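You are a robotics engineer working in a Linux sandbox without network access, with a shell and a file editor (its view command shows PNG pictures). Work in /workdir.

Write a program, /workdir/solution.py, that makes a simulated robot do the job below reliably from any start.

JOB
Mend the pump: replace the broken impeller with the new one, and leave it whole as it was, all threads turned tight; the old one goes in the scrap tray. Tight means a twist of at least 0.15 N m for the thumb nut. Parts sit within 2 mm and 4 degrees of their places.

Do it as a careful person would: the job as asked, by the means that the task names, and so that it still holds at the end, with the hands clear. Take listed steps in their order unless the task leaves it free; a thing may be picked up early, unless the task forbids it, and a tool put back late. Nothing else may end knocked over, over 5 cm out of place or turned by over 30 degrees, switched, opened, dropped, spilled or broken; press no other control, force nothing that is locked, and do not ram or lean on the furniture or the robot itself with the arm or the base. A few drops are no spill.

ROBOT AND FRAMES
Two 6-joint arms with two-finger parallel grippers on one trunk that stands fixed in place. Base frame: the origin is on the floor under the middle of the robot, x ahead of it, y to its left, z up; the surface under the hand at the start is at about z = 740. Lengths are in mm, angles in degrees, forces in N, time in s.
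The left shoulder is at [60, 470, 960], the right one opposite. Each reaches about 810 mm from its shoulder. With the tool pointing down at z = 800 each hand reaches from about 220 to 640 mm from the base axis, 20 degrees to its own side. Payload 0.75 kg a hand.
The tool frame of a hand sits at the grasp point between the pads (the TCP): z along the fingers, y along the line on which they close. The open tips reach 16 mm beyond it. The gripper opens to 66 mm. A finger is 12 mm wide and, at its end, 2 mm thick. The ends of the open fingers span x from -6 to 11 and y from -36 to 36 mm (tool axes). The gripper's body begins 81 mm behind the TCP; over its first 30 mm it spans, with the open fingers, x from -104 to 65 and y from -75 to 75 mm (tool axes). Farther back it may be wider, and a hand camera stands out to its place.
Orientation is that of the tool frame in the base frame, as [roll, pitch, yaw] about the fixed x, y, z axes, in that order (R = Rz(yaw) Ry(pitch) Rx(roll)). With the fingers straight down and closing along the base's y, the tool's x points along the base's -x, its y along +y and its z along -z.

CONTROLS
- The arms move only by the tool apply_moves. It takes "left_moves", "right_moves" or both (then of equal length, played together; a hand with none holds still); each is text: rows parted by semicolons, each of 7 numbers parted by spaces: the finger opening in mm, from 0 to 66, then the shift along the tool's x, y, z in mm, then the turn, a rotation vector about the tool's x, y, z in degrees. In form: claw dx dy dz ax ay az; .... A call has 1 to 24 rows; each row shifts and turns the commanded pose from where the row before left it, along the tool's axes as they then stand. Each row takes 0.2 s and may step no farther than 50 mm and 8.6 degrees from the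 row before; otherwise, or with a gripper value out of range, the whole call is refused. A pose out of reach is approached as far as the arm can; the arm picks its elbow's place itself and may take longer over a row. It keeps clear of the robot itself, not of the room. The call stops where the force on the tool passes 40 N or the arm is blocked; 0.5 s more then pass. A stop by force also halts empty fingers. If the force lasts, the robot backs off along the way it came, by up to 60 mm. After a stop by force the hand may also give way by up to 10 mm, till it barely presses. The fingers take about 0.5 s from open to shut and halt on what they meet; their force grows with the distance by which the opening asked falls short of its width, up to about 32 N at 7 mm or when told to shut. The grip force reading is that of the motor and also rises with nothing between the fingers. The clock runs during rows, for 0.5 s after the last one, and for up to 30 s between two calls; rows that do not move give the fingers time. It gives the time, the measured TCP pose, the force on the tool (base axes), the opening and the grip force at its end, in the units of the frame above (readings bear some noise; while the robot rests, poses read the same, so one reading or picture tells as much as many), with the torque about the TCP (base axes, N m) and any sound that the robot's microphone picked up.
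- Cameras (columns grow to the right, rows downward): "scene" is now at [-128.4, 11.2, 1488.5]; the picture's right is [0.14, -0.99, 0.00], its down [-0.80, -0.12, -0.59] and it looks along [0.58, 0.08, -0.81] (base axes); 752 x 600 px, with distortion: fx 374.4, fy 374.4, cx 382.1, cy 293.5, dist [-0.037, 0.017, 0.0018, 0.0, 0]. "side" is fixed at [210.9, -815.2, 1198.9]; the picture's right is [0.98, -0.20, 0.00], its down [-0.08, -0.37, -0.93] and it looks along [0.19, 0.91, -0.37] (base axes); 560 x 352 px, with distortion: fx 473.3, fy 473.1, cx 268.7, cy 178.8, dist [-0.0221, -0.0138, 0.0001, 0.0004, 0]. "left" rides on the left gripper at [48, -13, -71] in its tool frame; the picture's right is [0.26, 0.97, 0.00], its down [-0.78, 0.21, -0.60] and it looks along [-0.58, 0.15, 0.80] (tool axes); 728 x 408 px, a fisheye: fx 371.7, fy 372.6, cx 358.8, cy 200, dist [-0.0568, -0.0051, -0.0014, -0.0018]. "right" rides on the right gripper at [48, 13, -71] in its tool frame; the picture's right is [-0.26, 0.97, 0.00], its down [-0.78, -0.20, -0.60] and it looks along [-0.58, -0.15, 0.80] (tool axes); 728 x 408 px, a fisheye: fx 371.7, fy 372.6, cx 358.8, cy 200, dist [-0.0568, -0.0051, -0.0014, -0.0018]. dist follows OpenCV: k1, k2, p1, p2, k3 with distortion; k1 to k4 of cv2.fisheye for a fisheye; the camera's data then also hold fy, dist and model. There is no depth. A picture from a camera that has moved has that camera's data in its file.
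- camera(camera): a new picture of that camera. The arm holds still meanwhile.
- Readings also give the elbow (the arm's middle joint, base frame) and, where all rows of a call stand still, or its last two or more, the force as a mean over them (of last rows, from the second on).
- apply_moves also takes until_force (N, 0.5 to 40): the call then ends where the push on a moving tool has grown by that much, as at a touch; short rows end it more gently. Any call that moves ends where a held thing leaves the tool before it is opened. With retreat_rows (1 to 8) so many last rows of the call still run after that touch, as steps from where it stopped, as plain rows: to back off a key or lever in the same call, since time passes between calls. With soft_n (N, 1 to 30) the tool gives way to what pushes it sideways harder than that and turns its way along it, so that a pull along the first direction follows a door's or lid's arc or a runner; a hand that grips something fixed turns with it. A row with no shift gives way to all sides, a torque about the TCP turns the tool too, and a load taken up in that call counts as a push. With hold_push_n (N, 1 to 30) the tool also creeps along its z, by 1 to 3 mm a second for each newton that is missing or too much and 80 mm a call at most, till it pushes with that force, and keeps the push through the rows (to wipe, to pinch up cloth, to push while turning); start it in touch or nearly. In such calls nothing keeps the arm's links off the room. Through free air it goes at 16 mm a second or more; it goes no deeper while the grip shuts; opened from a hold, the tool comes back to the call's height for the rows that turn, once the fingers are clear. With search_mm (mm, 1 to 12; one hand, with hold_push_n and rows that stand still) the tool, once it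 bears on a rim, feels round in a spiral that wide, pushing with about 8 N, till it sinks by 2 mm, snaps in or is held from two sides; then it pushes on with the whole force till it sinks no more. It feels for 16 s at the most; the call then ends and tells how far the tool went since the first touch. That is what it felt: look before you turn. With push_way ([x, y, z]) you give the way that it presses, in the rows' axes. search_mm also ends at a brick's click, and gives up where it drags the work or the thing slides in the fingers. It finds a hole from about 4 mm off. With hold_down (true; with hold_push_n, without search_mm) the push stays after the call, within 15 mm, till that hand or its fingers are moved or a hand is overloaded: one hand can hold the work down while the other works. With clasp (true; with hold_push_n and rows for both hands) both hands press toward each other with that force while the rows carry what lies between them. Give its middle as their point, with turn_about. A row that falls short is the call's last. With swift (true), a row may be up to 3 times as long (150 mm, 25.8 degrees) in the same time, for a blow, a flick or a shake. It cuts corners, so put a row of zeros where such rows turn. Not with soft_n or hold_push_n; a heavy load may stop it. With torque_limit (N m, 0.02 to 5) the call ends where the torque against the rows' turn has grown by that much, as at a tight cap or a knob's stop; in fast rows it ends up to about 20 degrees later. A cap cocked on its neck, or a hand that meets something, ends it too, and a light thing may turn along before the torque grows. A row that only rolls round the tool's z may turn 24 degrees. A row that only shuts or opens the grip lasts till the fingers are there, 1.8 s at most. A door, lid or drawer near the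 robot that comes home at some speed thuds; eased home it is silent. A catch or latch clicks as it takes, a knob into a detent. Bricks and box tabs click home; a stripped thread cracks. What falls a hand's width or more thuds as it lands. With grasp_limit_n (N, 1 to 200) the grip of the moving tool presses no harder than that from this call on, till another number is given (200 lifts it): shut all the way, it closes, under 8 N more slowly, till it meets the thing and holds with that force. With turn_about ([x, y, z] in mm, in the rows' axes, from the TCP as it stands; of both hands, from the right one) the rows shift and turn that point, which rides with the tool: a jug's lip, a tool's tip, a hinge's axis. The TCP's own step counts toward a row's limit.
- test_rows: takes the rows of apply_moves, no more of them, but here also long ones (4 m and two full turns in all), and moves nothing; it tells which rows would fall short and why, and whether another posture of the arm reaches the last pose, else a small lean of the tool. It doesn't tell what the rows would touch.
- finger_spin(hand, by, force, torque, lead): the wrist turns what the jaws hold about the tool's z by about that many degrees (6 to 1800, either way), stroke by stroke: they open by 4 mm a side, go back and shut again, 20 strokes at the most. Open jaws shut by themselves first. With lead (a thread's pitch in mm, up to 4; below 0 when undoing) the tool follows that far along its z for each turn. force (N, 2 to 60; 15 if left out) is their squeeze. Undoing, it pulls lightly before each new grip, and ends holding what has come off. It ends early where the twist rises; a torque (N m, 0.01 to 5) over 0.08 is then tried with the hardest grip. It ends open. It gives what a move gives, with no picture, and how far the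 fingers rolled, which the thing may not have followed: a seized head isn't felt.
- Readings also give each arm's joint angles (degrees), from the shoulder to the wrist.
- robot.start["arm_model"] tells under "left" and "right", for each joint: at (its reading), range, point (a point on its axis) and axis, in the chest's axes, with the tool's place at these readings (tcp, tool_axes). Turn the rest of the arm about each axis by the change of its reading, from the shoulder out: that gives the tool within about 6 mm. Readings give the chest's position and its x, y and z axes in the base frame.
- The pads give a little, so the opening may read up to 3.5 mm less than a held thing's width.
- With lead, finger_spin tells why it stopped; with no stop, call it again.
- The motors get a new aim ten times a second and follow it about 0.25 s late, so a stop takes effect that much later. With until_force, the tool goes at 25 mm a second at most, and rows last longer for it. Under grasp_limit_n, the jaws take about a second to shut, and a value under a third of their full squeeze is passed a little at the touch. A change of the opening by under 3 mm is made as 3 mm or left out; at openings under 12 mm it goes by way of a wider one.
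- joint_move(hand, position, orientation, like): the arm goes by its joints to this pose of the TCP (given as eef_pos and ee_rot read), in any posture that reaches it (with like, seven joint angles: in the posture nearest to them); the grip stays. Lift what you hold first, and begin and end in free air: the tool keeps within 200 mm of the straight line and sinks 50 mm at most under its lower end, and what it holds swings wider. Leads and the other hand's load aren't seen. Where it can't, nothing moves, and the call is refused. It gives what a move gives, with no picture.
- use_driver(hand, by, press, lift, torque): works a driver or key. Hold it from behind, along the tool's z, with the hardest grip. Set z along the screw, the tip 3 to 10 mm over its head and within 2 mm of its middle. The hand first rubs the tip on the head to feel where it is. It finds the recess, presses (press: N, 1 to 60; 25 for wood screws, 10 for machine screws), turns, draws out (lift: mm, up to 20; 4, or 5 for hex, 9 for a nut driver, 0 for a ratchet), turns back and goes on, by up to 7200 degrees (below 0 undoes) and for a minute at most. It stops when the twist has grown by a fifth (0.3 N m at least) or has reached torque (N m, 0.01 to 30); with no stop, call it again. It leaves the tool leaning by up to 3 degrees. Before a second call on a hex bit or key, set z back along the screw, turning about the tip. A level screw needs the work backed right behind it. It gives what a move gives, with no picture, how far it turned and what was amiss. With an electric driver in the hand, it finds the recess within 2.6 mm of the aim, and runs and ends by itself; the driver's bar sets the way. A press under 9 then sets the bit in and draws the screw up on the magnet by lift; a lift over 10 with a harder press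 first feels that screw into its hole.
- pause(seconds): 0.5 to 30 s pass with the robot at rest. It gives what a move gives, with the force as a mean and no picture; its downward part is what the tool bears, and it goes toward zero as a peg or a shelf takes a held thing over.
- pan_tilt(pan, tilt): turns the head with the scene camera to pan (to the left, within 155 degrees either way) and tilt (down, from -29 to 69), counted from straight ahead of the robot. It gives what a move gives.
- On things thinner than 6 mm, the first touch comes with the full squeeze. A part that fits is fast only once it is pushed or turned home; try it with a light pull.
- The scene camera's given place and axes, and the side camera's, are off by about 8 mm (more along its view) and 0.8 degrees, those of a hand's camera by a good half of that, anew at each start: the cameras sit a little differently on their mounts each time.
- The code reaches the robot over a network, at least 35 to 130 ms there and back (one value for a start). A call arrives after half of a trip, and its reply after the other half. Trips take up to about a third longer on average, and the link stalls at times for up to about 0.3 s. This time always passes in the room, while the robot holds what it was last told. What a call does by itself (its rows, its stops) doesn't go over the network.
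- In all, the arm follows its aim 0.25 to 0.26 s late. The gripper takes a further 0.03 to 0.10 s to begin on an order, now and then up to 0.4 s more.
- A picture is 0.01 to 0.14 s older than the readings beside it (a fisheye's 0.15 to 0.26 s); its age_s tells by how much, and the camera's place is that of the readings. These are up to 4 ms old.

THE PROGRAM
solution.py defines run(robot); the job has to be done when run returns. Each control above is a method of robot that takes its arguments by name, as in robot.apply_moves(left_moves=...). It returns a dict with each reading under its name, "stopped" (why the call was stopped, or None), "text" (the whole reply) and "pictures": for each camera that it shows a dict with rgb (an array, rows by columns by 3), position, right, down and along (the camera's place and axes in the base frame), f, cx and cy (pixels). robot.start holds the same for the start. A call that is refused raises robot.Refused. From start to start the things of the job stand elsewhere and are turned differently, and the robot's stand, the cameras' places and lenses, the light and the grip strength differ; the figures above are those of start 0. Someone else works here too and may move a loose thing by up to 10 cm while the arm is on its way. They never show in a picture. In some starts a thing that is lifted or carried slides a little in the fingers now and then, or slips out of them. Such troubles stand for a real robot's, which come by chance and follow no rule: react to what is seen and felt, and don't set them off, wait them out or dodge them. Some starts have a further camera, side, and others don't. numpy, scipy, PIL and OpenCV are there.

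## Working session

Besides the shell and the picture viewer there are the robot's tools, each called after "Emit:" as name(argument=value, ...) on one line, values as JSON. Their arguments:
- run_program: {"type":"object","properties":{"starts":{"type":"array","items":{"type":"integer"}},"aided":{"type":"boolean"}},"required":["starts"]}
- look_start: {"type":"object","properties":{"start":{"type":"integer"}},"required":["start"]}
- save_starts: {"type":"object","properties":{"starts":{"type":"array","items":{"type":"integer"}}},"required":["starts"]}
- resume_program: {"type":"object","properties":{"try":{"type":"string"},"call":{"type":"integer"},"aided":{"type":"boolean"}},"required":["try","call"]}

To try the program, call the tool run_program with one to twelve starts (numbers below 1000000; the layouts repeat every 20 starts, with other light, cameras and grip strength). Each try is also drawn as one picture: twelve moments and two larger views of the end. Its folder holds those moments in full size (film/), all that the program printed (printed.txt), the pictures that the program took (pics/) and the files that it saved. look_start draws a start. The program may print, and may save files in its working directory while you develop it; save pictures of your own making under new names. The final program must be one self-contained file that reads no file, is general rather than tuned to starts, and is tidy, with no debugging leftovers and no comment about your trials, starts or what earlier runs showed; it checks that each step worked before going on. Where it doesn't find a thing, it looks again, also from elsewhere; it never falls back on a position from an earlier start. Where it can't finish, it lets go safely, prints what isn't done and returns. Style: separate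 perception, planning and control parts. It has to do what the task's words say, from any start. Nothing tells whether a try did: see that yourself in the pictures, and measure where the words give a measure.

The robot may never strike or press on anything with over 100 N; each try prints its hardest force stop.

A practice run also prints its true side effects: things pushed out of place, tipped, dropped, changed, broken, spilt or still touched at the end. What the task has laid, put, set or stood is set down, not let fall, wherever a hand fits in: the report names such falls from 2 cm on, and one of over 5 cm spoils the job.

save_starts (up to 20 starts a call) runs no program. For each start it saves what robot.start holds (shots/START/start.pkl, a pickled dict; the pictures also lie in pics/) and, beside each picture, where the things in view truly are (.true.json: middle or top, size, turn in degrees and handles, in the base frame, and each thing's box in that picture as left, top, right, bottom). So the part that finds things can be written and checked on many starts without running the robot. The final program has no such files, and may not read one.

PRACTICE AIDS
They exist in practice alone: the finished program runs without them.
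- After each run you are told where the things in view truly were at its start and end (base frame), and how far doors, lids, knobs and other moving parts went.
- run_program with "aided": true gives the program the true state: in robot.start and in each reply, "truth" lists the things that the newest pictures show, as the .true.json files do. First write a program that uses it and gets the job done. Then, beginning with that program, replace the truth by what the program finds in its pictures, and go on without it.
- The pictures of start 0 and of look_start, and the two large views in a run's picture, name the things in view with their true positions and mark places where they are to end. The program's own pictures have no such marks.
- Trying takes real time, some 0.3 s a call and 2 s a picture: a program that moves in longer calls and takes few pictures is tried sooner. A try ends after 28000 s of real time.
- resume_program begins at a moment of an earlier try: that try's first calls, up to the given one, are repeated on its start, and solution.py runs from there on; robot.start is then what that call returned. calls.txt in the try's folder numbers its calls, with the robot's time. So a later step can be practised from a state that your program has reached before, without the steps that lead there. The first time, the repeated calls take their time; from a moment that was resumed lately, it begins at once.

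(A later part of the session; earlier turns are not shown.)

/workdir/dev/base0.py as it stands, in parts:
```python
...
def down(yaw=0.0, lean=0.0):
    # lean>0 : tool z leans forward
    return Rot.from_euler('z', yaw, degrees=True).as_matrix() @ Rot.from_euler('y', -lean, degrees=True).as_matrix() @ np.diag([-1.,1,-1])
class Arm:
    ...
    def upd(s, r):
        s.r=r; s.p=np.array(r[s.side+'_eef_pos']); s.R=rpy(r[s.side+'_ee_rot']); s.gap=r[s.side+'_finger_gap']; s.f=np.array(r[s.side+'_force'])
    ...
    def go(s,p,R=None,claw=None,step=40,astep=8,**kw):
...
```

Emit:
run_program(starts=[0], aided=true)

```text
start 0: the program ran to its end; ended at 29 s after 28 calls; force stops 0; side effects: none; picture: runs/002_start0/film.png
truly, at the start (base frame, mm): pump motor middle [335.0, 4.0, 784.0], turned -74.0 degrees; pump cover middle [347.0, 5.0, 835.0], turned -74.0 degrees; new impeller middle [309.0, 265.0, 757.0], turned 24.0 degrees; thumb nut middle [385.0, 18.0, 831.0], turned -74.0 degrees; thumb nut middle [301.0, 43.0, 831.0], turned -74.0 degrees; thumb nut middle [327.0, -47.0, 831.0], turned -74.0 degrees; broken impeller middle [334.0, 5.0, 822.0], turned -74.0 degrees; scrap tray top [509.0, -221.0, 744.0], turned 78.0 degrees; brown parts board middle [379.0, 228.0, 749.0], turned -91.0 degrees; scrap tray middle [509.0, -221.0, 755.0], turned -102.0 degrees; folded work shorts middle [412.0, 537.0, 764.0], turned -89.0 degrees; folded work shorts middle [402.0, 532.0, 748.0], turned -91.0 degrees; blue work shorts middle [714.0, 286.0, 774.0], its own corners (two of the hem, then the upper outer ends) [[668.0, 296.0, 741.0], [677.0, 167.0, 741.0], [781.0, 168.0, 745.0], [807.0, 316.0, 742.0]], the middle of its top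 edge [734.0, 211.0, 741.0], 18% lying open; black plug middle [310.0, -418.0, 770.0], turned -90.0 degrees; green plug middle [348.0, -418.0, 770.0], turned -90.0 degrees
truly, at the end (base frame, mm): pump motor middle [335.0, 4.0, 784.0], turned -74.0 degrees; pump cover middle [347.0, 5.0, 835.0], turned -74.0 degrees; new impeller middle [309.0, 265.0, 757.0], turned 24.0 degrees; thumb nut middle [385.0, 18.0, 831.0], turned -74.0 degrees; thumb nut middle [301.0, 43.0, 831.0], turned -74.0 degrees; thumb nut middle [327.0, -47.0, 831.0], turned -74.0 degrees; scrap tray top [509.0, -221.0, 744.0], turned 78.0 degrees; brown parts board middle [379.0, 228.0, 749.0], turned -91.0 degrees; scrap tray middle [509.0, -221.0, 755.0], turned -102.0 degrees; green plug middle [348.0, -418.0, 770.0], turned -90.0 degrees; black plug middle [310.0, -418.0, 770.0], turned -90.0 degrees; brown plug middle [386.0, -418.0, 770.0], turned -90.0 degrees; blue plug middle [424.0, -418.0, 770.0], turned -90.0 degrees; folded work shorts middle [412.0, 537.0, 764.0], turned -89.0 degrees; folded work shorts middle [402.0, 532.0, 748.0], turned -91.0 degrees; pump leaflet middle [718.0, -102.0, 873.0], turned -90.0 degrees
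6  1.7] gap 66.0 stop None []
left t 28.1 cmd [280. 228. 800.] err [-0.3  1.5  0.4] rot err [-0.1 -0.3  0.1] F [-2.2  3.6  0.9] gap 24.3 stop None []
left t 29.1 cmd [280. 228. 800.] err [-0.4  1.1  0.4] rot err [-0.2 -0.2  0.2] F [-2.5  3.9  0.6] gap 0.0 stop None []
[{'name': 'pump motor', 'centre': [335.0, 4.0, 784.0], 'size': [150.0, 130.0, 88.0], 'yaw': -74.0, 'tilt': 0, 'foot_top_z': [740.0, 828.0]}, {'name': 'pump cover', 'centre': [347.0, 5.0, 835.0], 'size': [117.0, 98.0, 55.0], 'yaw': -74.0, 'tilt': 0, 'foot_top_z': [808.0, 863.0]}, {'name': 'new impeller', 'centre': [309.0, 265.0, 757.0], 'size': [46.0, 46.0, 22.0], 'yaw': 24.0, 'tilt': 0, 'foot_top_z': [746.0, 768.0]}, {'name': 'thumb nut', 'centre': [385.0, 18.0, 831.0], 'size': [24.0, 24.0, 36.0], 'yaw': -74.0, 'tilt': 0, 'foot_top_z': [813.0, 849.0]}, {'name': 'thumb nut', 'centre': [301.0, 43.0, 831.0], 'size': [24.0, 24.0, 36.0], 'yaw': -74.0, 'tilt': 0, 'foot_top_z': [813.0, 849.0]}, {'name': 'thumb nut', 'centre': [327.0, -47.0, 831.0], 'size': [24.0, 24.0, 36.0], 'yaw': -74.0, 'tilt': 0, 'foot_top_z': [813.0, 849.0]}, {'name': 'scrap tray', 'top': [509.0, -221.0, 744.0], 'size': [136.0, 106.0], 'yaw': 78.0}, {'name': 'brown parts board', 'centre': [379.0, 228.0, 749.0], 'size': [210.0, 300.0, 18.0], 'yaw': -91.0, 'tilt': 0, 'foot_top_z': [740.0, 758.0]}, {'name': 'scrap tray', 'centre': [509.0, -221.0, 755.0], 'size': [150.0, 120.0, 30.0], 'yaw': -102.0, 'tilt': 0, 'foot_top_z': [740.0, 770.0]}, {'name': 'green plug', 'centre': [348.0, -418.0, 770.0], 'size': [22.0, 13.0, 49.0], 'yaw': -90.0, 'tilt': 0, 'foot_top_z': [746.0, 795.0]}, {'name': 'black plug', 'centre': [310.0, -418.0, 770.0], 'size': [22.0, 13.0, 49.0], 'yaw': -90.0, 'tilt': 0, 'foot_top_z': [746.0, 795.0]}, {'name': 'brown plug', 'centre':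 [386.0, -418.0, 770.0], 'size': [22.0, 13.0, 49.0], 'yaw': -90.0, 'tilt': 0, 'foot_top_z': [746.0, 795.0]}, {'name': 'blue plug', 'centre': [424.0, -418.0, 770.0], 'size': [22.0, 13.0, 49.0], 'yaw': -90.0, 'tilt': 0, 'foot_top_z': [746.0, 795.0]}, {'name': 'folded work shorts', 'centre': [412.0, 537.0, 764.0], 'size': [317.0, 278.0, 16.0], 'yaw': -89.0, 'tilt': 0, 'foot_top_z': [756.0, 772.0]}, {'name': 'folded work shorts', 'centre': [402.0, 532.0, 748.0], 'size': [317.0, 278.0, 16.0], 'yaw': -91.0, 'tilt': 0, 'foot_top_z': [737.0, 758.0]}, {'name': 'pump leaflet', 'centre': [718.0, -102.0, 873.0], 'size': [420.0, 193.0, 265.0], 'yaw': -90.0, 'tilt': 0, 'foot_top_z': [740.0, 1005.0]}]
```

```bash
cd /workdir; ls runs/002_start0 runs/002_start0/pics runs/002_start0/film; cut -c1-260 runs/002_start0/printed.txt; cat runs/002_start0/calls.txt | cut -c1-150 | head
```

```text
runs/002_start0:
calls.txt
film
film.png
pics
printed.txt
solution.py

runs/002_start0/film:
00_0s.png
01_0s.png
02_6s.png
03_6s.png
04_12s.png
05_12s.png
06_20s.png
07_20s.png
08_25s.png
09_25s.png
10_29s.png
11_29s.png

runs/002_start0/pics:
000_left.json
000_left.png
000_right.json
000_right.png
000_scene.json
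000_scene.png
000_side.json
000_side.png
003_right.json
003_right.png
005_right.json
005_right.png
008_right.json
008_right.png
010_right.json
010_right.png
012_right.json
012_right.png
015_right.json
015_right.png
017_right.json
017_right.png
020_right.json
020_right.png
023_left.json
023_left.png
026_left.json
026_left.png
028_left.json
028_left.png
030_left.json
030_left.png
032_left.json
032_left.png
dict_keys(['stopped', 'text', 'time', 'left_eef_pos', 'left_ee_rot', 'left_force', 'left_torque', 'left_finger_gap', 'left_finger_force', 'left_joint angles', 'left_elbow', 'right_eef_pos', 'right_ee_rot', 'right_force', 'right_torque', 'right_finger_gap', 'ri
[{'name': 'pump motor', 'centre': [335.0, 4.0, 784.0], 'size': [150.0, 130.0, 88.0], 'yaw': -74.0, 'tilt': 0, 'foot_top_z': [740.0, 828.0]}, {'name': 'pump cover', 'centre': [347.0, 5.0, 835.0], 'size': [117.0, 98.0, 55.0], 'yaw': -74.0, 'tilt': 0, 'foot_top_z
left t 1.4 cmd [ 330.  330. 1000.] err [ 1.9 -1.9  0.3] rot err [-0.1 -0.1  0.2] F [ 5.1 -3.8  1.1] gap 66.0 stop None []
time: 1.4
left_eef_pos: [331.9, 328.1, 1000.3]
left_ee_rot: [-179.9, 0.1, -179.8]
left_force: [5.1, -3.8, 1.1]
left_torque: [0.09, 0.05, 0.04]
left_finger_gap: 66.0
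left_finger_force: 0.1
left_joint angles: [27.5, -8.7, 0.0, 111.3, 0.1, 77.3, 27.7]
left_elbow: [72.0, 464.0, 1266.2]
right_eef_pos: [275.1, -90.8, 1071.6]
right_ee_rot: [-179.0, -0.5, -179.6]
right_force: [1.2, -0.1, 0.6]
right_torque: [-0.02, 0.07, 0.02]
right_finger_gap: 66.0
right_finger_force: 0.2
right_joint angles: [60.5, 16.6, 0.0, 65.6, 0.0, 98.9, 60.0]
right_elbow: [130.1, -346.0, 1231.1]
left joints allow a turn about the tool's z of: [200.0, -140.0]
chest position: [-0.1, -0.0, 960.0]
chest axes: [[1.0, 0.0, 0.0], [0.0, 1.0, 0.0], [0.0, 0.0, 1.0]]
head pan, tilt: [8.2, 54.0]
dict_keys(['stopped', 'text', 'time', 'left_eef_pos', 'left_ee_rot', 'left_force', 'left_torque', 'left_finger_gap', 'left_finger_force', 'left_joint angles', 'left_elbow', 'right_eef_pos', 'right_ee_rot', 'right_force', 'right_torque', 'right_finger_gap', 'ri
right t 3.4 cmd [480. -90. 930.] err [-2.4  3.5  5.3] rot err [0.57 0.3  0.2 ] F [0.7 1.4 2.6] gap 66.0 stop None []
taken
dict_keys(['stopped', 'text', 'taken', 'truth', 'pictures'])
right t 4.7 cmd [ 500. -170.  900.] err [-2.   3.1 -7. ] rot err [-0.17  0.8  -0.3 ] F [ 6.9  7.4 -2.9] gap 66.0 stop None []
right t 6.4 cmd [500.   0. 900.] err [-0.6  1.8 -0.6] rot err [-0.09  0.4  -0.25] F [-10.6 -14.6  -1.3] gap 66.0 stop None []
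right t 8.1 cmd [335.   4. 940.] err [ 5.   0.  -8.4] rot err [-0.7  0.  -0. ] F [ 8.7 14.2  1.7] gap 66.0 stop None []
right t 9.3 cmd [335.   4. 895.] err [4.3 0.7 2.4] rot err [ 0.1 -0.3 -0.2] F [3.6 4.9 1.6] gap 66.0 stop None []
right t 11.6 cmd [335.   4. 895.] err [ 2.6  0.4 -1.2] rot err [ 0.1   0.17 -0.7 ] F [2.7 3.5 0.4] gap 66.0 stop None []
right t 15.2 cmd [335.   4. 895.] err [ 1.7 -1.3 -2.6] rot err [-0.42  0.33  0.5 ] F [ 1.  -1.4 -0.4] gap 66.0 stop None []
right t 19.7 cmd [ 335. -100.  895.] err [-2.   2.7 -6.1] rot err [-0.4  0.5 -0.4] F [ 6.   8.8 -1. ] gap 66.0 stop None []
right t 22.8 cmd [ 335. -200.  950.] err [-0.7  3.3 -3.1] rot err [0.1 0.5 0.7] F [ 4.9  5.5 -0.1] gap 66.0 stop None []
left t 24.4 cmd [309. 265. 850.] err [ 2.8 -0.9  4.3] rot err [-0.6 -0.8  0.2] F [ 0.3 -0.7  2.7] gap 66.0 stop None []
left t 25.4 cmd [309. 265. 800.] err [ 4.1 -1.6  4.6] rot err [-0.6 -0.8  0.4] F [0.5 0.2 2.7] gap 66.0 stop None []
left t 26.5 cmd [280. 228. 800.] err [-0.4  2.   0.1] rot err [-0.1 -0.3  0.2] F [-3.8  4.6  1.7] gap 66.0 stop None []
left t 28.1 cmd [280. 228. 800.] err [-0.3  1.5  0.4] rot err [-0.1 -0.3  0.1] F [-2.2  3.6  0.9] gap 24.3 stop None []
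left t 29.1 cmd [280. 228. 800.] err [-0.4  1.1  0.4] rot err [-0.2 -0.2  0.2] F [-2.5  3.9  0.6] gap 0.0 stop None []
[{'name': 'pump motor', 'centre': [335.0, 4.0, 784.0], 'size': [150.0, 130.0, 88.0], 'yaw': -74.0, 'tilt': 0, 'foot_top_z': [740.0, 828.0]}, {'name': 'pump cover', 'centre': [347.0, 5.0, 835.0], 'size': [117.0, 98.0, 55.0], 'yaw': -74.0, 'tilt': 0, 'foot_top_z
1 1.4 s apply_moves
2 3.4 s apply_moves
3 3.5 s camera
4 4.7 s apply_moves
5 4.7 s camera
6 6.4 s apply_moves
7 6.5 s camera
8 8.1 s apply_moves
9 8.2 s camera
10 9.3 s apply_moves
```

```bash
cd /workdir; cat > dev/mont.py <<'E'
import sys,cv2,numpy as np,os
# usage: mont.py out cols scale file[:x0,y0,x1,y1] ...
out=sys.argv[1]; cols=int(sys.argv[2]); sc=float(sys.argv[3]); ims=[]
for a in sys.argv[4:]:
    f,*c=a.split(':'); im=cv2.imread(f)
    if c: x0,y0,x1,y1=map(int,c[0].split(',')); im=im[y0:y1,x0:x1]
    im=cv2.resize(im,None,fx=sc,fy=sc,interpolation=cv2.INTER_CUBIC if sc>=1 else cv2.INTER_AREA)
    cv2.putText(im,os.path.basename(f)[:-4],(4,14),0,0.45,(0,255,255),1); ims.append(im)
h=max(i.shape[0] for i in ims); w=max(i.shape[1] for i in ims)
ims=[np.pad(i,((0,h-i.shape[0]),(0,w-i.shape[1]),(0,0))) for i in ims]
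while len(ims)%cols: ims.append(np.zeros_like(ims[0]))
cv2.imwrite(out,np.vstack([np.hstack(ims[k:k+cols]) for k in range(0,len(ims),cols)]))
E
P=runs/002_start0/pics; python3 dev/mont.py view/a.png 2 1 $P/003_right.png $P/005_right.png $P/008_right.png $P/010_right.png $P/012_right.png $P/015_right.png $P/017_right.png $P/020_right.png;  python3 dev/mont.py view/b.png 2 1 $P/023_left.png $P/026_left.png $P/028_left.png $P/030_left.png $P/032_left.png
```

```text
(no output)
```

View /workdir/view/a.png

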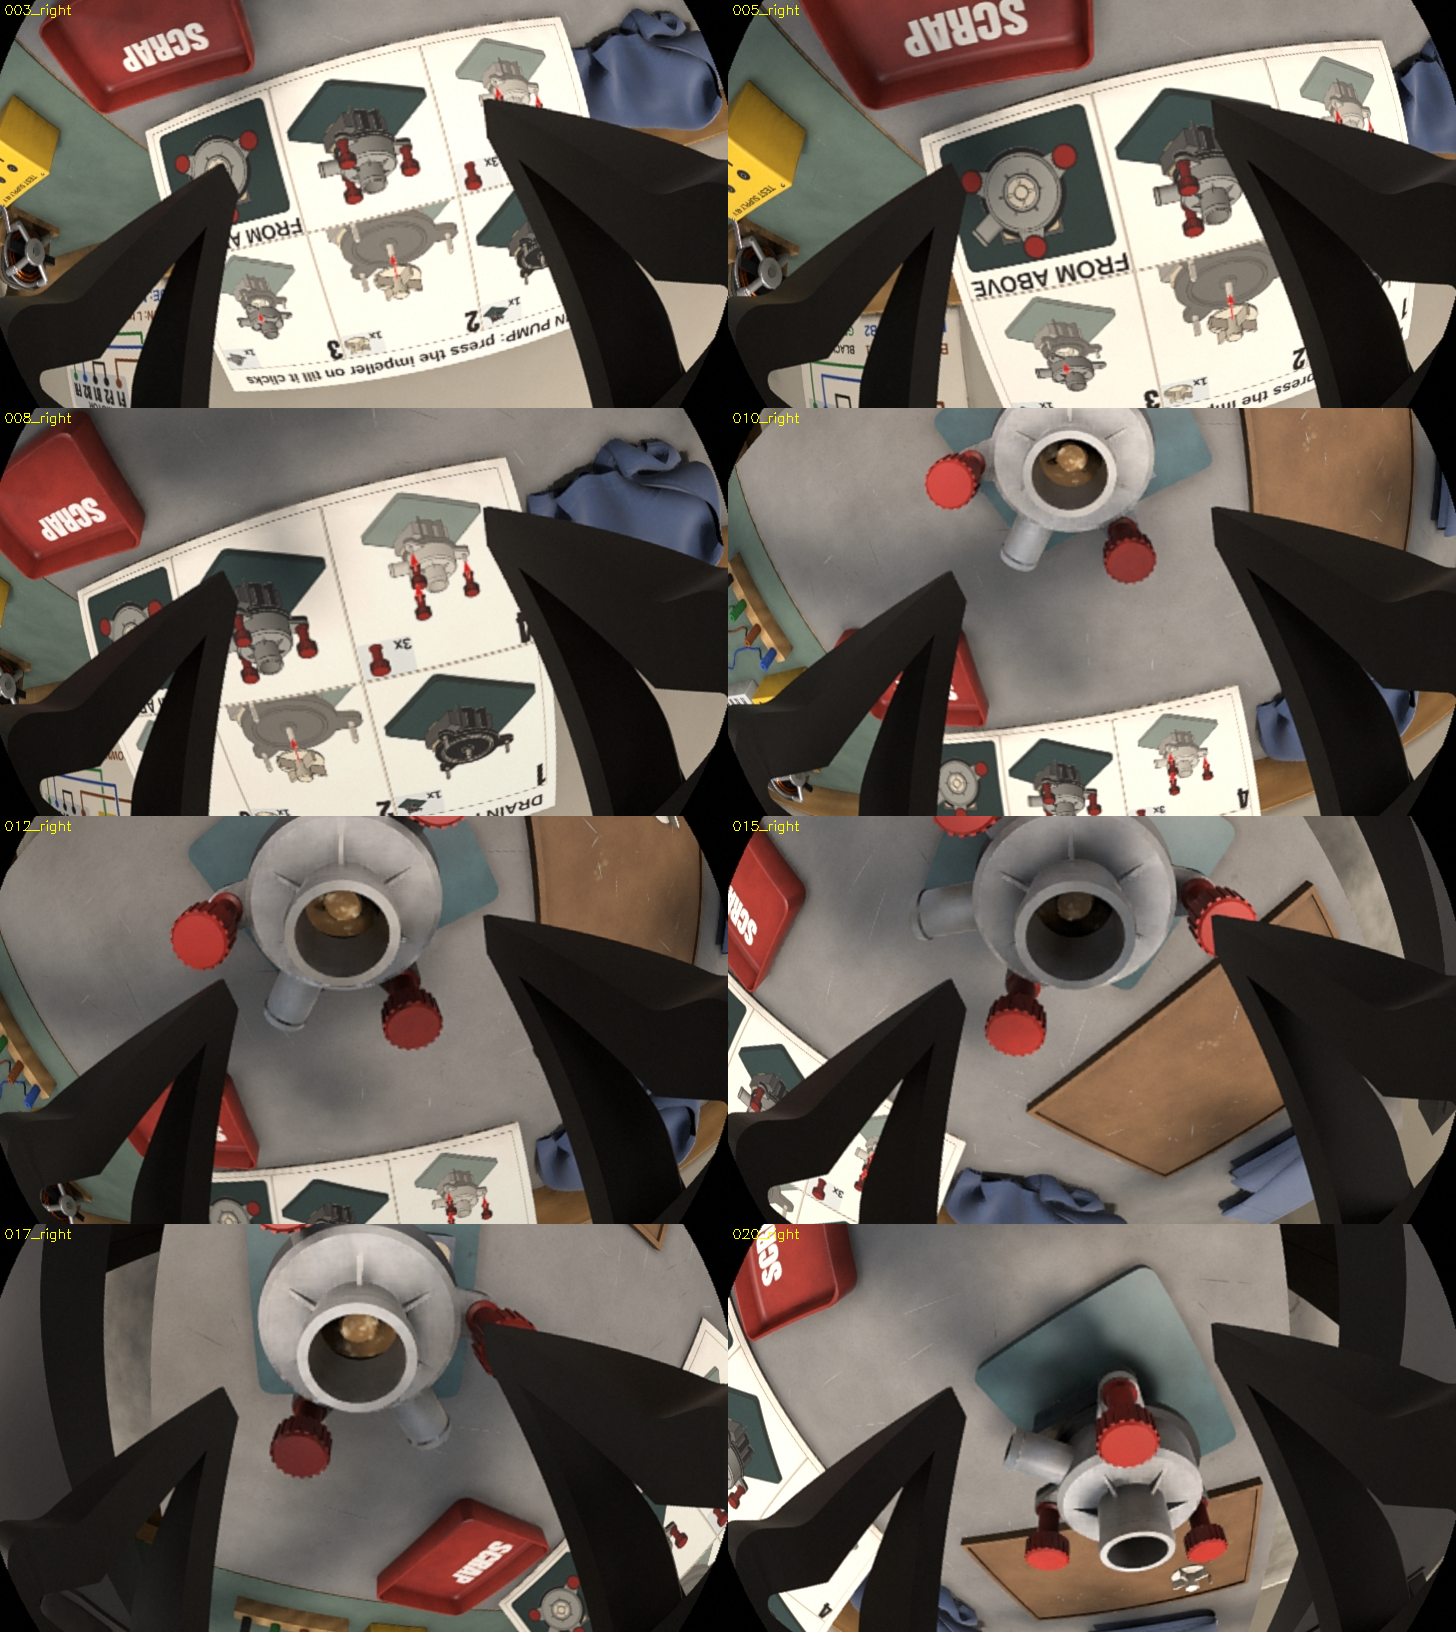

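View /workdir/view/b.png

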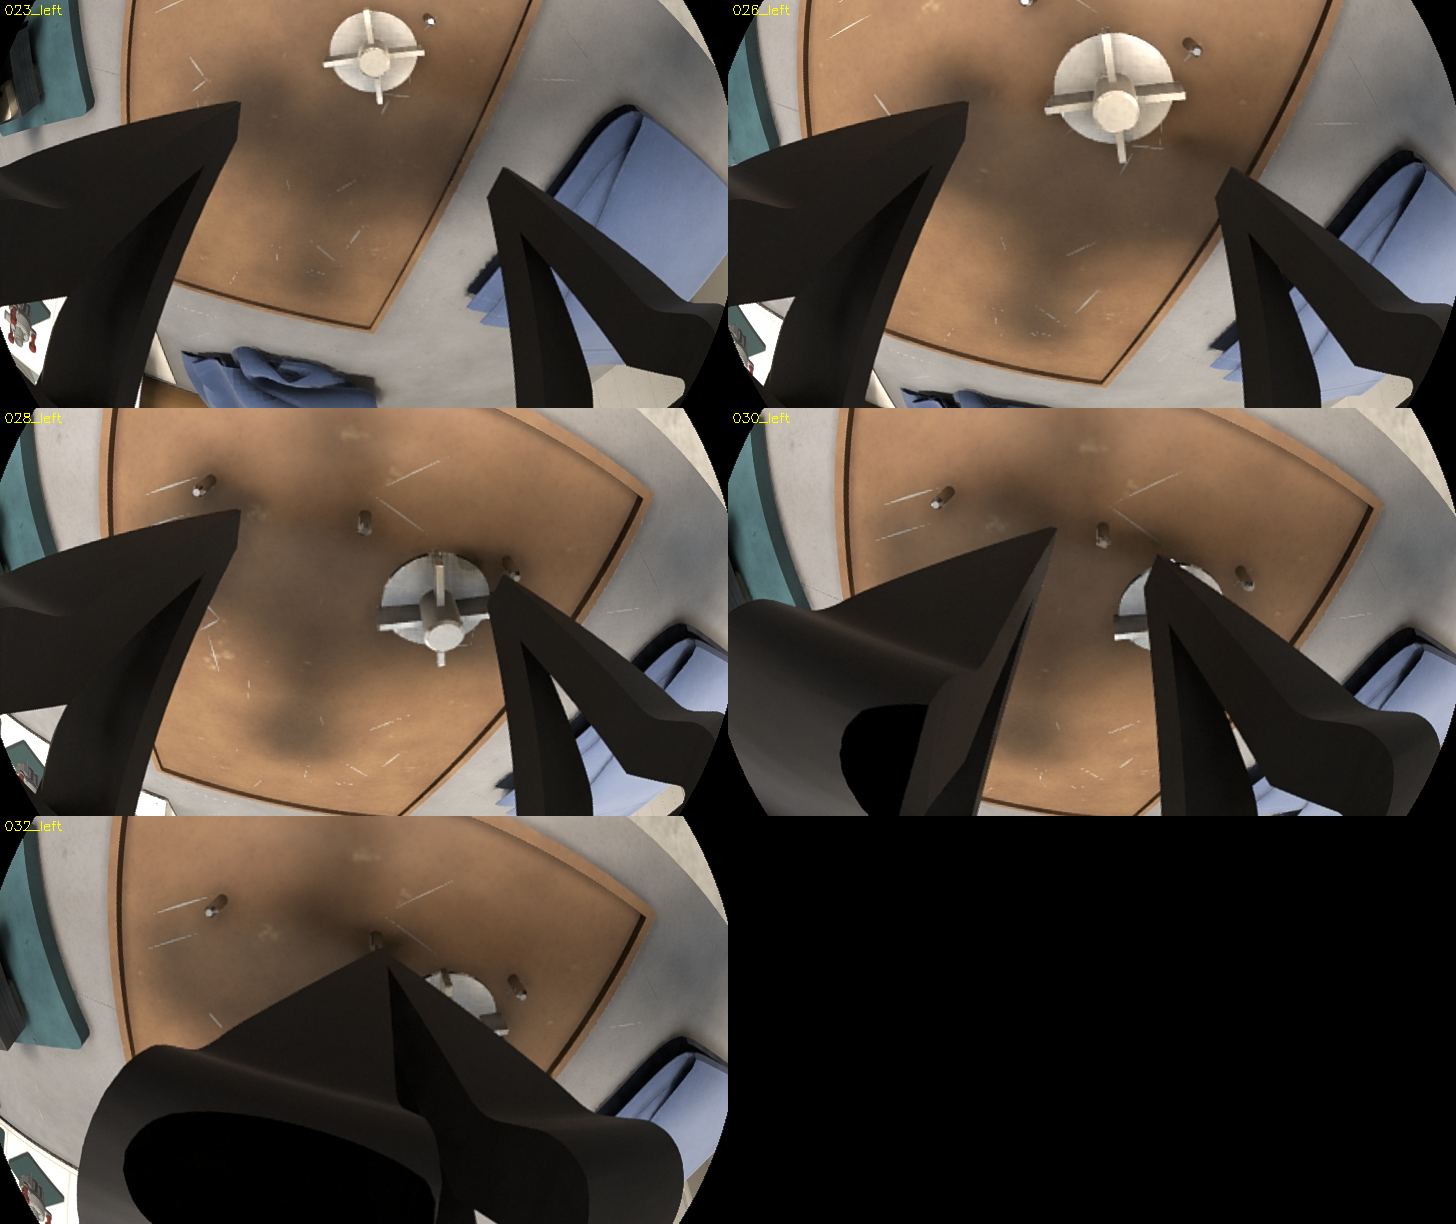

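```bash
cd /workdir; P=runs/002_start0/pics; python3 - <<'E'
import cv2,numpy as np
P='runs/002_start0/pics/'
a=cv2.imread(P+'008_right.png')[60:400,200:580][::-1,::-1]; b=cv2.imread(P+'005_right.png')[90:408,190:570][::-1,::-1]
b=np.pad(b,((0,22),(0,0),(0,0)))
cv2.imwrite('view/a.png',cv2.resize(np.hstack([a,b]),None,fx=2,fy=2,interpolation=cv2.INTER_CUBIC))
E
```

```text
(no output)
```

View /workdir/view/a.png

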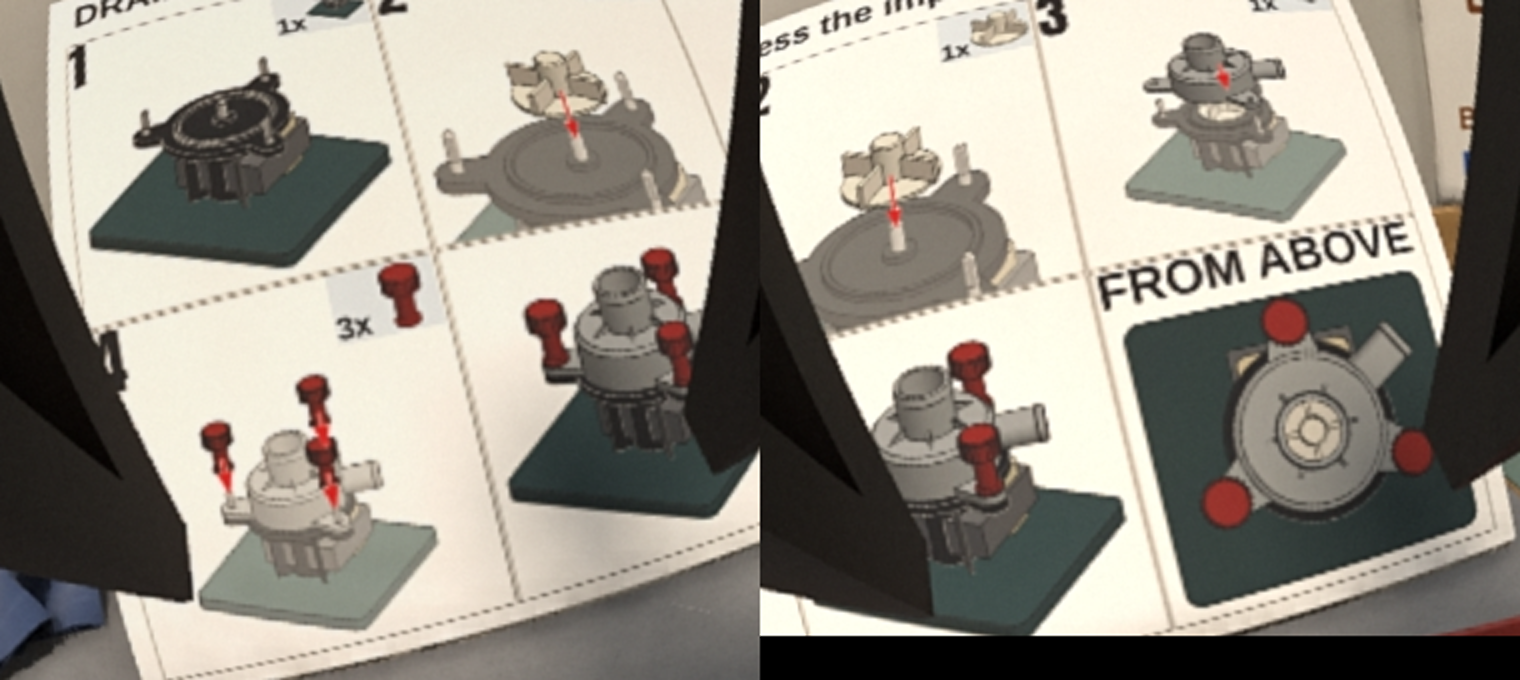

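```bash
cd /workdir; cat > /tmp/reach.py <<'E'
import json,pickle,glob,numpy as np
for s in range(20):
    th={}
    for f in sorted(glob.glob(f'shots/{s}/pics/*.true.json')):
        for t in json.load(open(f))['things']:
            th[(t['name'],tuple(t.get('centre',t.get('top',[0])))[:2])]=t
    d=lambda c:'%3d/%3d'%(np.hypot(c[0]-60,c[1]-470),np.hypot(c[0]-60,c[1]+470))
    o='%2d '%s
    for nm in ['pump motor','thumb nut','new impeller','scrap tray','brown parts board']:
        o+=' | '+nm.split()[-1][:4]+' '+' '.join(d(c) for (n,c) in th if n==nm)
    b=[c for (n,c) in th if n=='brown parts board'][0]; p=[c for (n,c) in th if n=='pump motor'][0]; i=[c for (n,c) in th if n=='new impeller'][0]
    print(o,' b',b,'p-b',np.subtract(p,b),'i-b',np.subtract(i,b))
E
python3 /tmp/reach.py
```

```text
 0  | moto 541/547 | nut 556/586 490/566 581/500 | impe 322/776 | tray 824/513 | boar 400/767  b (379.0, 228.0) p-b [ -44. -224.] i-b [-70.  37.]
 1  | moto 528/540 | nut 541/578 478/559 571/491 | impe 348/834 | tray 720/392 | boar 410/787  b (400.0, 240.0) p-b [ -86. -233.] i-b [-32.  66.]
 2  | moto 684/564 | nut 705/610 632/569 721/523 | impe 519/795 | tray 915/634 | boar 600/786  b (560.0, 137.0) p-b [ -92. -217.] i-b [-60.  56.]
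 3  | moto 670/517 | nut 715/534 627/556 677/465 | impe 503/745 | tray 807/327 | boar 482/687  b (400.0, 127.0) p-b [  18. -224.] i-b [57. 34.]
 4  | moto 629/560 | nut 649/603 577/572 666/515 | impe 512/842 | tray 912/587 | boar 573/811  b (552.0, 175.0) p-b [-128. -219.] i-b [-35.  63.]
 5  | moto 714/565 | nut 763/580 679/608 708/514 | impe 436/681 | tray 907/470 | boar 457/678  b (370.0, 133.0) p-b [ 119. -234.] i-b [-18.  13.]
 6  | moto 507/620 | nut 526/659 455/636 545/572 | impe 466/921 | tray 699/503 | boar 429/854  b (450.0, 290.0) p-b [ -81. -222.] i-b [57. 46.]
 7  | moto 631/560 | nut 655/601 578/575 665/513 | impe 502/794 | tray 774/400 | boar 480/766  b (450.0, 190.0) p-b [ -25. -235.] i-b [35. 11.]
 8  | moto 579/506 | nut 612/528 528/542 605/454 | impe 400/739 | tray 774/403 | boar 440/742  b (400.0, 190.0) p-b [ -69. -232.] i-b [-39.  16.]
 9  | moto 634/513 | nut 669/541 584/544 658/461 | impe 489/757 | tray 858/488 | boar 510/724  b (450.0, 140.0) p-b [ -63. -214.] i-b [ 3. 38.]
10  | moto 592/633 | nut 634/659 545/666 605/581 | impe 441/851 | tray 723/431 | boar 452/810  b (450.0, 240.0) p-b [   3. -213.] i-b [ 9. 42.]
11  | moto 774/596 | nut 767/646 732/564 825/589 | impe 553/738 | tray 942/500 | boar 544/682  b (450.0, 90.0) p-b [ 100. -220.] i-b [44. 37.]
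12  | moto 665/516 | nut 701/547 615/544 689/464 | impe 452/734 | tray 807/352 | boar 480/686  b (398.0, 128.0) p-b [  16. -222.] i-b [ 8. 50.]
13  | moto 549/639 | nut 599/643 516/685 544/590 | impe 479/905 | tray 703/473 | boar 429/842  b (445.0, 279.0) p-b [ -23. -222.] i-b [68. 35.]
14  | moto 547/652 | nut 593/670 506/691 555/601 | impe 421/861 | tray 740/528 | boar 392/828  b (405.0, 283.0) p-b [  26. -216.] i-b [41. 17.]
15  | moto 590/619 | nut 599/669 540/618 633/584 | impe 417/812 | tray 831/534 | boar 452/810  b (450.0, 240.0) p-b [  -9. -221.] i-b [-30.  18.]
16  | moto 661/520 | nut 680/564 609/530 699/475 | impe 517/763 | tray 831/360 | boar 514/721  b (451.0, 136.0) p-b [ -37. -225.] i-b [29. 31.]
17  | moto 589/522 | nut 590/571 543/524 637/485 | impe 443/783 | tray 801/439 | boar 439/730  b (391.0, 181.0) p-b [ -35. -221.] i-b [37. 41.]
18  | moto 518/628 | nut 560/644 473/667 531/576 | impe 415/907 | tray 676/416 | boar 385/828  b (399.0, 286.0) p-b [ -13. -219.] i-b [58. 60.]
19  | moto 525/558 | nut 537/599 475/574 569/512 | impe 363/777 | tray 742/431 | boar 410/787  b (400.0, 240.0) p-b [ -70. -221.] i-b [-50.  11.]
```

```bash
cd /workdir
P=runs/002_start0/pics; python3 dev/mont.py view/a.png 2 2.4 $P/020_right.png:230,30,550,370 $P/012_right.png:160,0,480,260
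```

```text
(no output)
```

View /workdir/view/a.png

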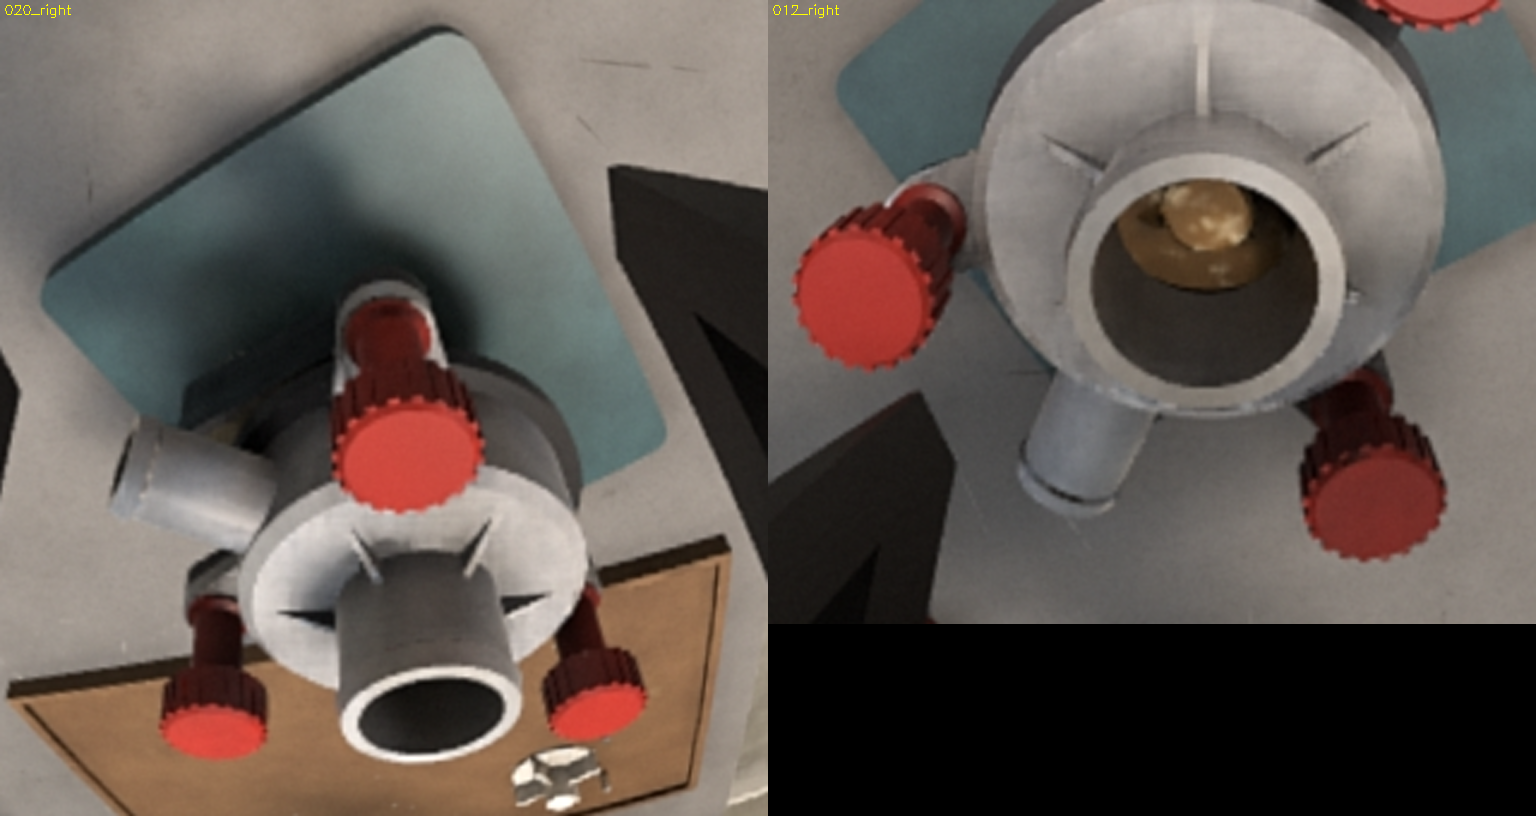

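```bash
cd /workdir; cat > /tmp/c.py <<'E'
import pickle,numpy as np,cv2
from scipy.spatial.transform import Rotation as Rot
np.set_printoptions(precision=2,suppress=True,linewidth=200)
acc={'left':[], 'right':[]}
for s in range(20):
    st=pickle.load(open(f'shots/{s}/start.pkl','rb'))
    o=''
    for h in ['left','right']:
        p=st['pictures'][h]; R=Rot.from_euler('xyz',st[h+'_ee_rot'],degrees=True).as_matrix(); t=np.array(st[h+'_eef_pos'])
        o+=f" {R.T@(p['position']-t)} {R.T@p['along']} f {p['f']} {p['fy']} c {p['cx']} {p['cy']} {p['rgb'].shape[:2]}|"
        acc[h].append(p['rgb'])
    if s<8: print(s,o,p['dist'])
ims=[]
for s in range(6):
    ims.append(np.hstack([acc['left'][s][40:260,130:600],acc['right'][s][40:260,130:600]]))
cv2.imwrite('view/a.png',np.vstack([np.hstack(ims[k:k+1]) for k in range(6)])[:,:,::-1])
E
python3 /tmp/c.py
```

```text
0  [ 48.   -12.49 -69.68] [-0.58  0.15  0.8 ] f 371.7 372.6 c 358.8 200.0 (408, 728)| [ 48.24  13.12 -70.61] [-0.58 -0.15  0.8 ] f 371.7 372.6 c 358.8 200.0 (408, 728)| [-0.06 -0.01 -0.   -0.  ]
1  [ 47.87 -12.63 -69.52] [-0.58  0.15  0.8 ] f 371.7 372.6 c 358.8 200.0 (408, 728)| [ 48.06  12.9  -70.46] [-0.58 -0.15  0.8 ] f 371.7 372.6 c 358.8 200.0 (408, 728)| [-0.06 -0.01 -0.   -0.  ]
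2  [ 48.1  -13.13 -69.87] [-0.58  0.15  0.8 ] f 371.7 372.6 c 358.8 200.0 (408, 728)| [ 47.74  12.47 -70.63] [-0.58 -0.15  0.8 ] f 371.7 372.6 c 358.8 200.0 (408, 728)| [-0.06 -0.01 -0.   -0.  ]
3  [ 48.23 -12.82 -69.9 ] [-0.58  0.15  0.8 ] f 371.7 372.6 c 358.8 200.0 (408, 728)| [ 47.89  12.73 -70.41] [-0.58 -0.15  0.8 ] f 371.7 372.6 c 358.8 200.0 (408, 728)| [-0.06 -0.01 -0.   -0.  ]
4  [ 48.1  -12.43 -69.47] [-0.58  0.15  0.8 ] f 371.7 372.6 c 358.8 200.0 (408, 728)| [ 48.29  12.74 -70.43] [-0.58 -0.15  0.8 ] f 371.7 372.6 c 358.8 200.0 (408, 728)| [-0.06 -0.01 -0.   -0.  ]
5  [ 48.05 -12.84 -69.8 ] [-0.58  0.15  0.8 ] f 371.7 372.6 c 358.8 200.0 (408, 728)| [ 47.71  12.79 -70.37] [-0.58 -0.15  0.8 ] f 371.7 372.6 c 358.8 200.0 (408, 728)| [-0.06 -0.01 -0.   -0.  ]
6  [ 48.05 -12.93 -70.16] [-0.58  0.15  0.8 ] f 371.7 372.6 c 358.8 200.0 (408, 728)| [ 47.86  12.88 -70.38] [-0.58 -0.15  0.8 ] f 371.7 372.6 c 358.8 200.0 (408, 728)| [-0.06 -0.01 -0.   -0.  ]
7  [ 48.33 -12.97 -69.84] [-0.58  0.15  0.8 ] f 371.7 372.6 c 358.8 200.0 (408, 728)| [ 48.19  12.43 -70.4 ] [-0.58 -0.15  0.8 ] f 371.7 372.6 c 358.8 200.0 (408, 728)| [-0.06 -0.01 -0.   -0.  ]
```

View /workdir/view/a.png

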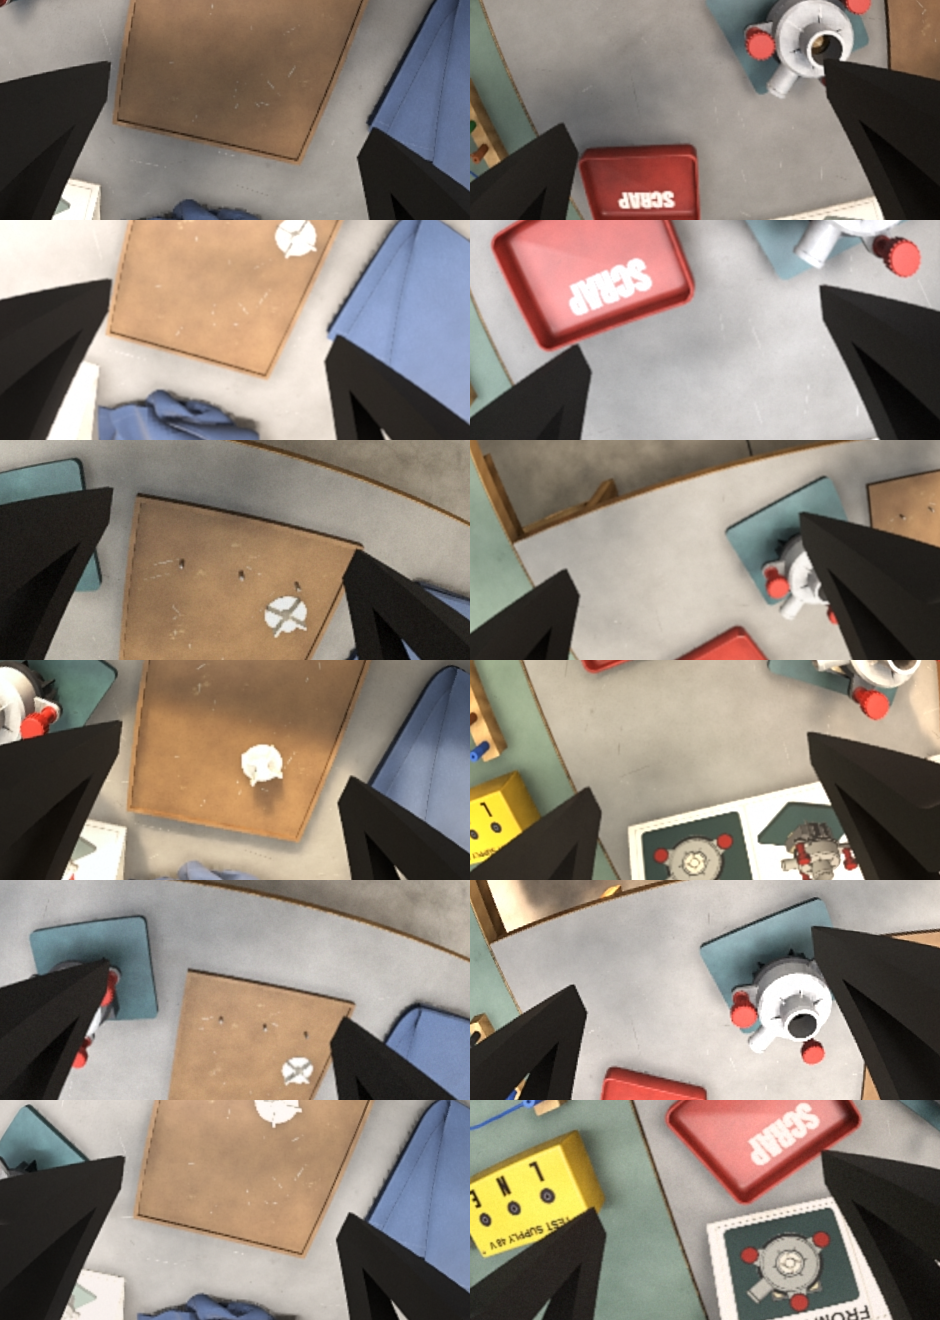

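```bash
cd /workdir; df -h . | tail -1; cat > dev/logwrap.py <<'E'


import pickle as _pk, traceback as _tb
class _Log:
    def __init__(s, robot):
        s._r = robot; s.start = robot.start; s.Refused = robot.Refused; s.tag = None
        s.log = [('start', {}, s._slim(robot.start), None)]
    def _slim(s, r):
        o = {k: v for k, v in r.items() if k != 'pictures'}
        o['pictures'] = {c: {k: v for k, v in p.items() if k != 'rgb'} for c, p in r.get('pictures', {}).items()}
        return o
    def __getattr__(s, name):
        f = getattr(s._r, name)
        def g(**kw):
            r = f(**kw); s.log.append((name, kw, s._slim(r), s.tag)); return r
        return g
_run = run
def run(robot):
    w = _Log(robot)
    try:
        _run(w)
    except Exception:
        print(_tb.format_exc())
    finally:
        _pk.dump(w.log, open('log.pkl', 'wb'))
E
cat > dev/load.py <<'E'
import pickle,glob,cv2,os
def load(run):
    """list of (name, kwargs, reply, tag); pictures get their rgb lazily through 'file'"""
    run=run if os.path.isdir(run) else sorted(glob.glob(f'/workdir/runs/{run}*'))[-1]
    log=pickle.load(open(glob.glob(run+'/**/log.pkl',recursive=True)[0],'rb'))
    files={}
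    for f in sorted(glob.glob(run+'/pics/*.png'),key=lambda f:int(os.path.basename(f).split('_')[0])):
        files.setdefault(os.path.basename(f)[:-4].split('_',1)[1],[]).append(f)
    need={}
    for e in log:
        for c,p in e[2]['pictures'].items(): need.setdefault(c,[]).append(p)
    for c,ps in need.items():
        for p,f in zip(ps[::-1],files.get(c,[])[::-1]): p['file']=f
    return log
def pic(p):
    q=dict(p); q['rgb']=cv2.imread(p['file'])[:,:,::-1].copy(); return q
E
cat dev/base0.py > solution.py; cat >> solution.py <<'E'
def find(tr,n): return [t for t in tr if t['name']==n and 'centre' in t]
def run(robot):
    st=robot.start
    pm=np.array(find(st['truth'],'pump motor')[0]['centre'])
    L=Arm(robot,'left'); Rr=Arm(robot,'right')
    Rr.go([330,-330,1000],down()); L.go([330,330,1000],down())
    robot.camera(camera='scene')
    for A,sy in ((Rr,-1),(L,1)):
        for g in (66,50,36,24,12,0,66):
            A.go(A.cp,claw=g); robot.pause(seconds=0.6); robot.camera(camera=A.side)
        sh=np.array([60,470*sy]); d=pm[:2]-sh; az=np.degrees(np.arctan2(d[1],d[0]))
        for (dy,lean,back,z) in [(0,0,60,960),(0,0,60,900),(0,0,20,900),(0,20,20,900),(0,30,0,900),(45,0,40,900),(90,0,40,900),(-45,0,40,900),(-90,0,40,900),(0,0,100,870),(0,20,90,850),(0,0,60,960)]:
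            a=np.radians(az+dy); p=np.r_[pm[:2]-back*np.array([np.cos(a),np.sin(a)]),z]
            if z<890: A.go([*p[:2],900],down(az+dy,lean))
            A.go(p,down(az+dy,lean)); r=robot.pause(seconds=0.6); A.upd(r); print('   after',A.p-A.cp); robot.camera(camera=A.side)
            if z<890: A.go([*p[:2],900])
        # fine steps
        p0=A.cp.copy()
        for ax in range(3):
            for k in [1,2,3,4,6,8,6,4,2,0,-2,-4,0]:
                p=p0.copy(); p[ax]+=k; A.go(p)
        for k in range(4):
            r=robot.pause(seconds=1.0); A.upd(r); print('   wait',A.p-A.cp)
        A.go([330,330*sy,1000],down())
E
cat dev/logwrap.py >> solution.py
```

```text
/dev/vda        252G  1.5G   80G   2% /
```

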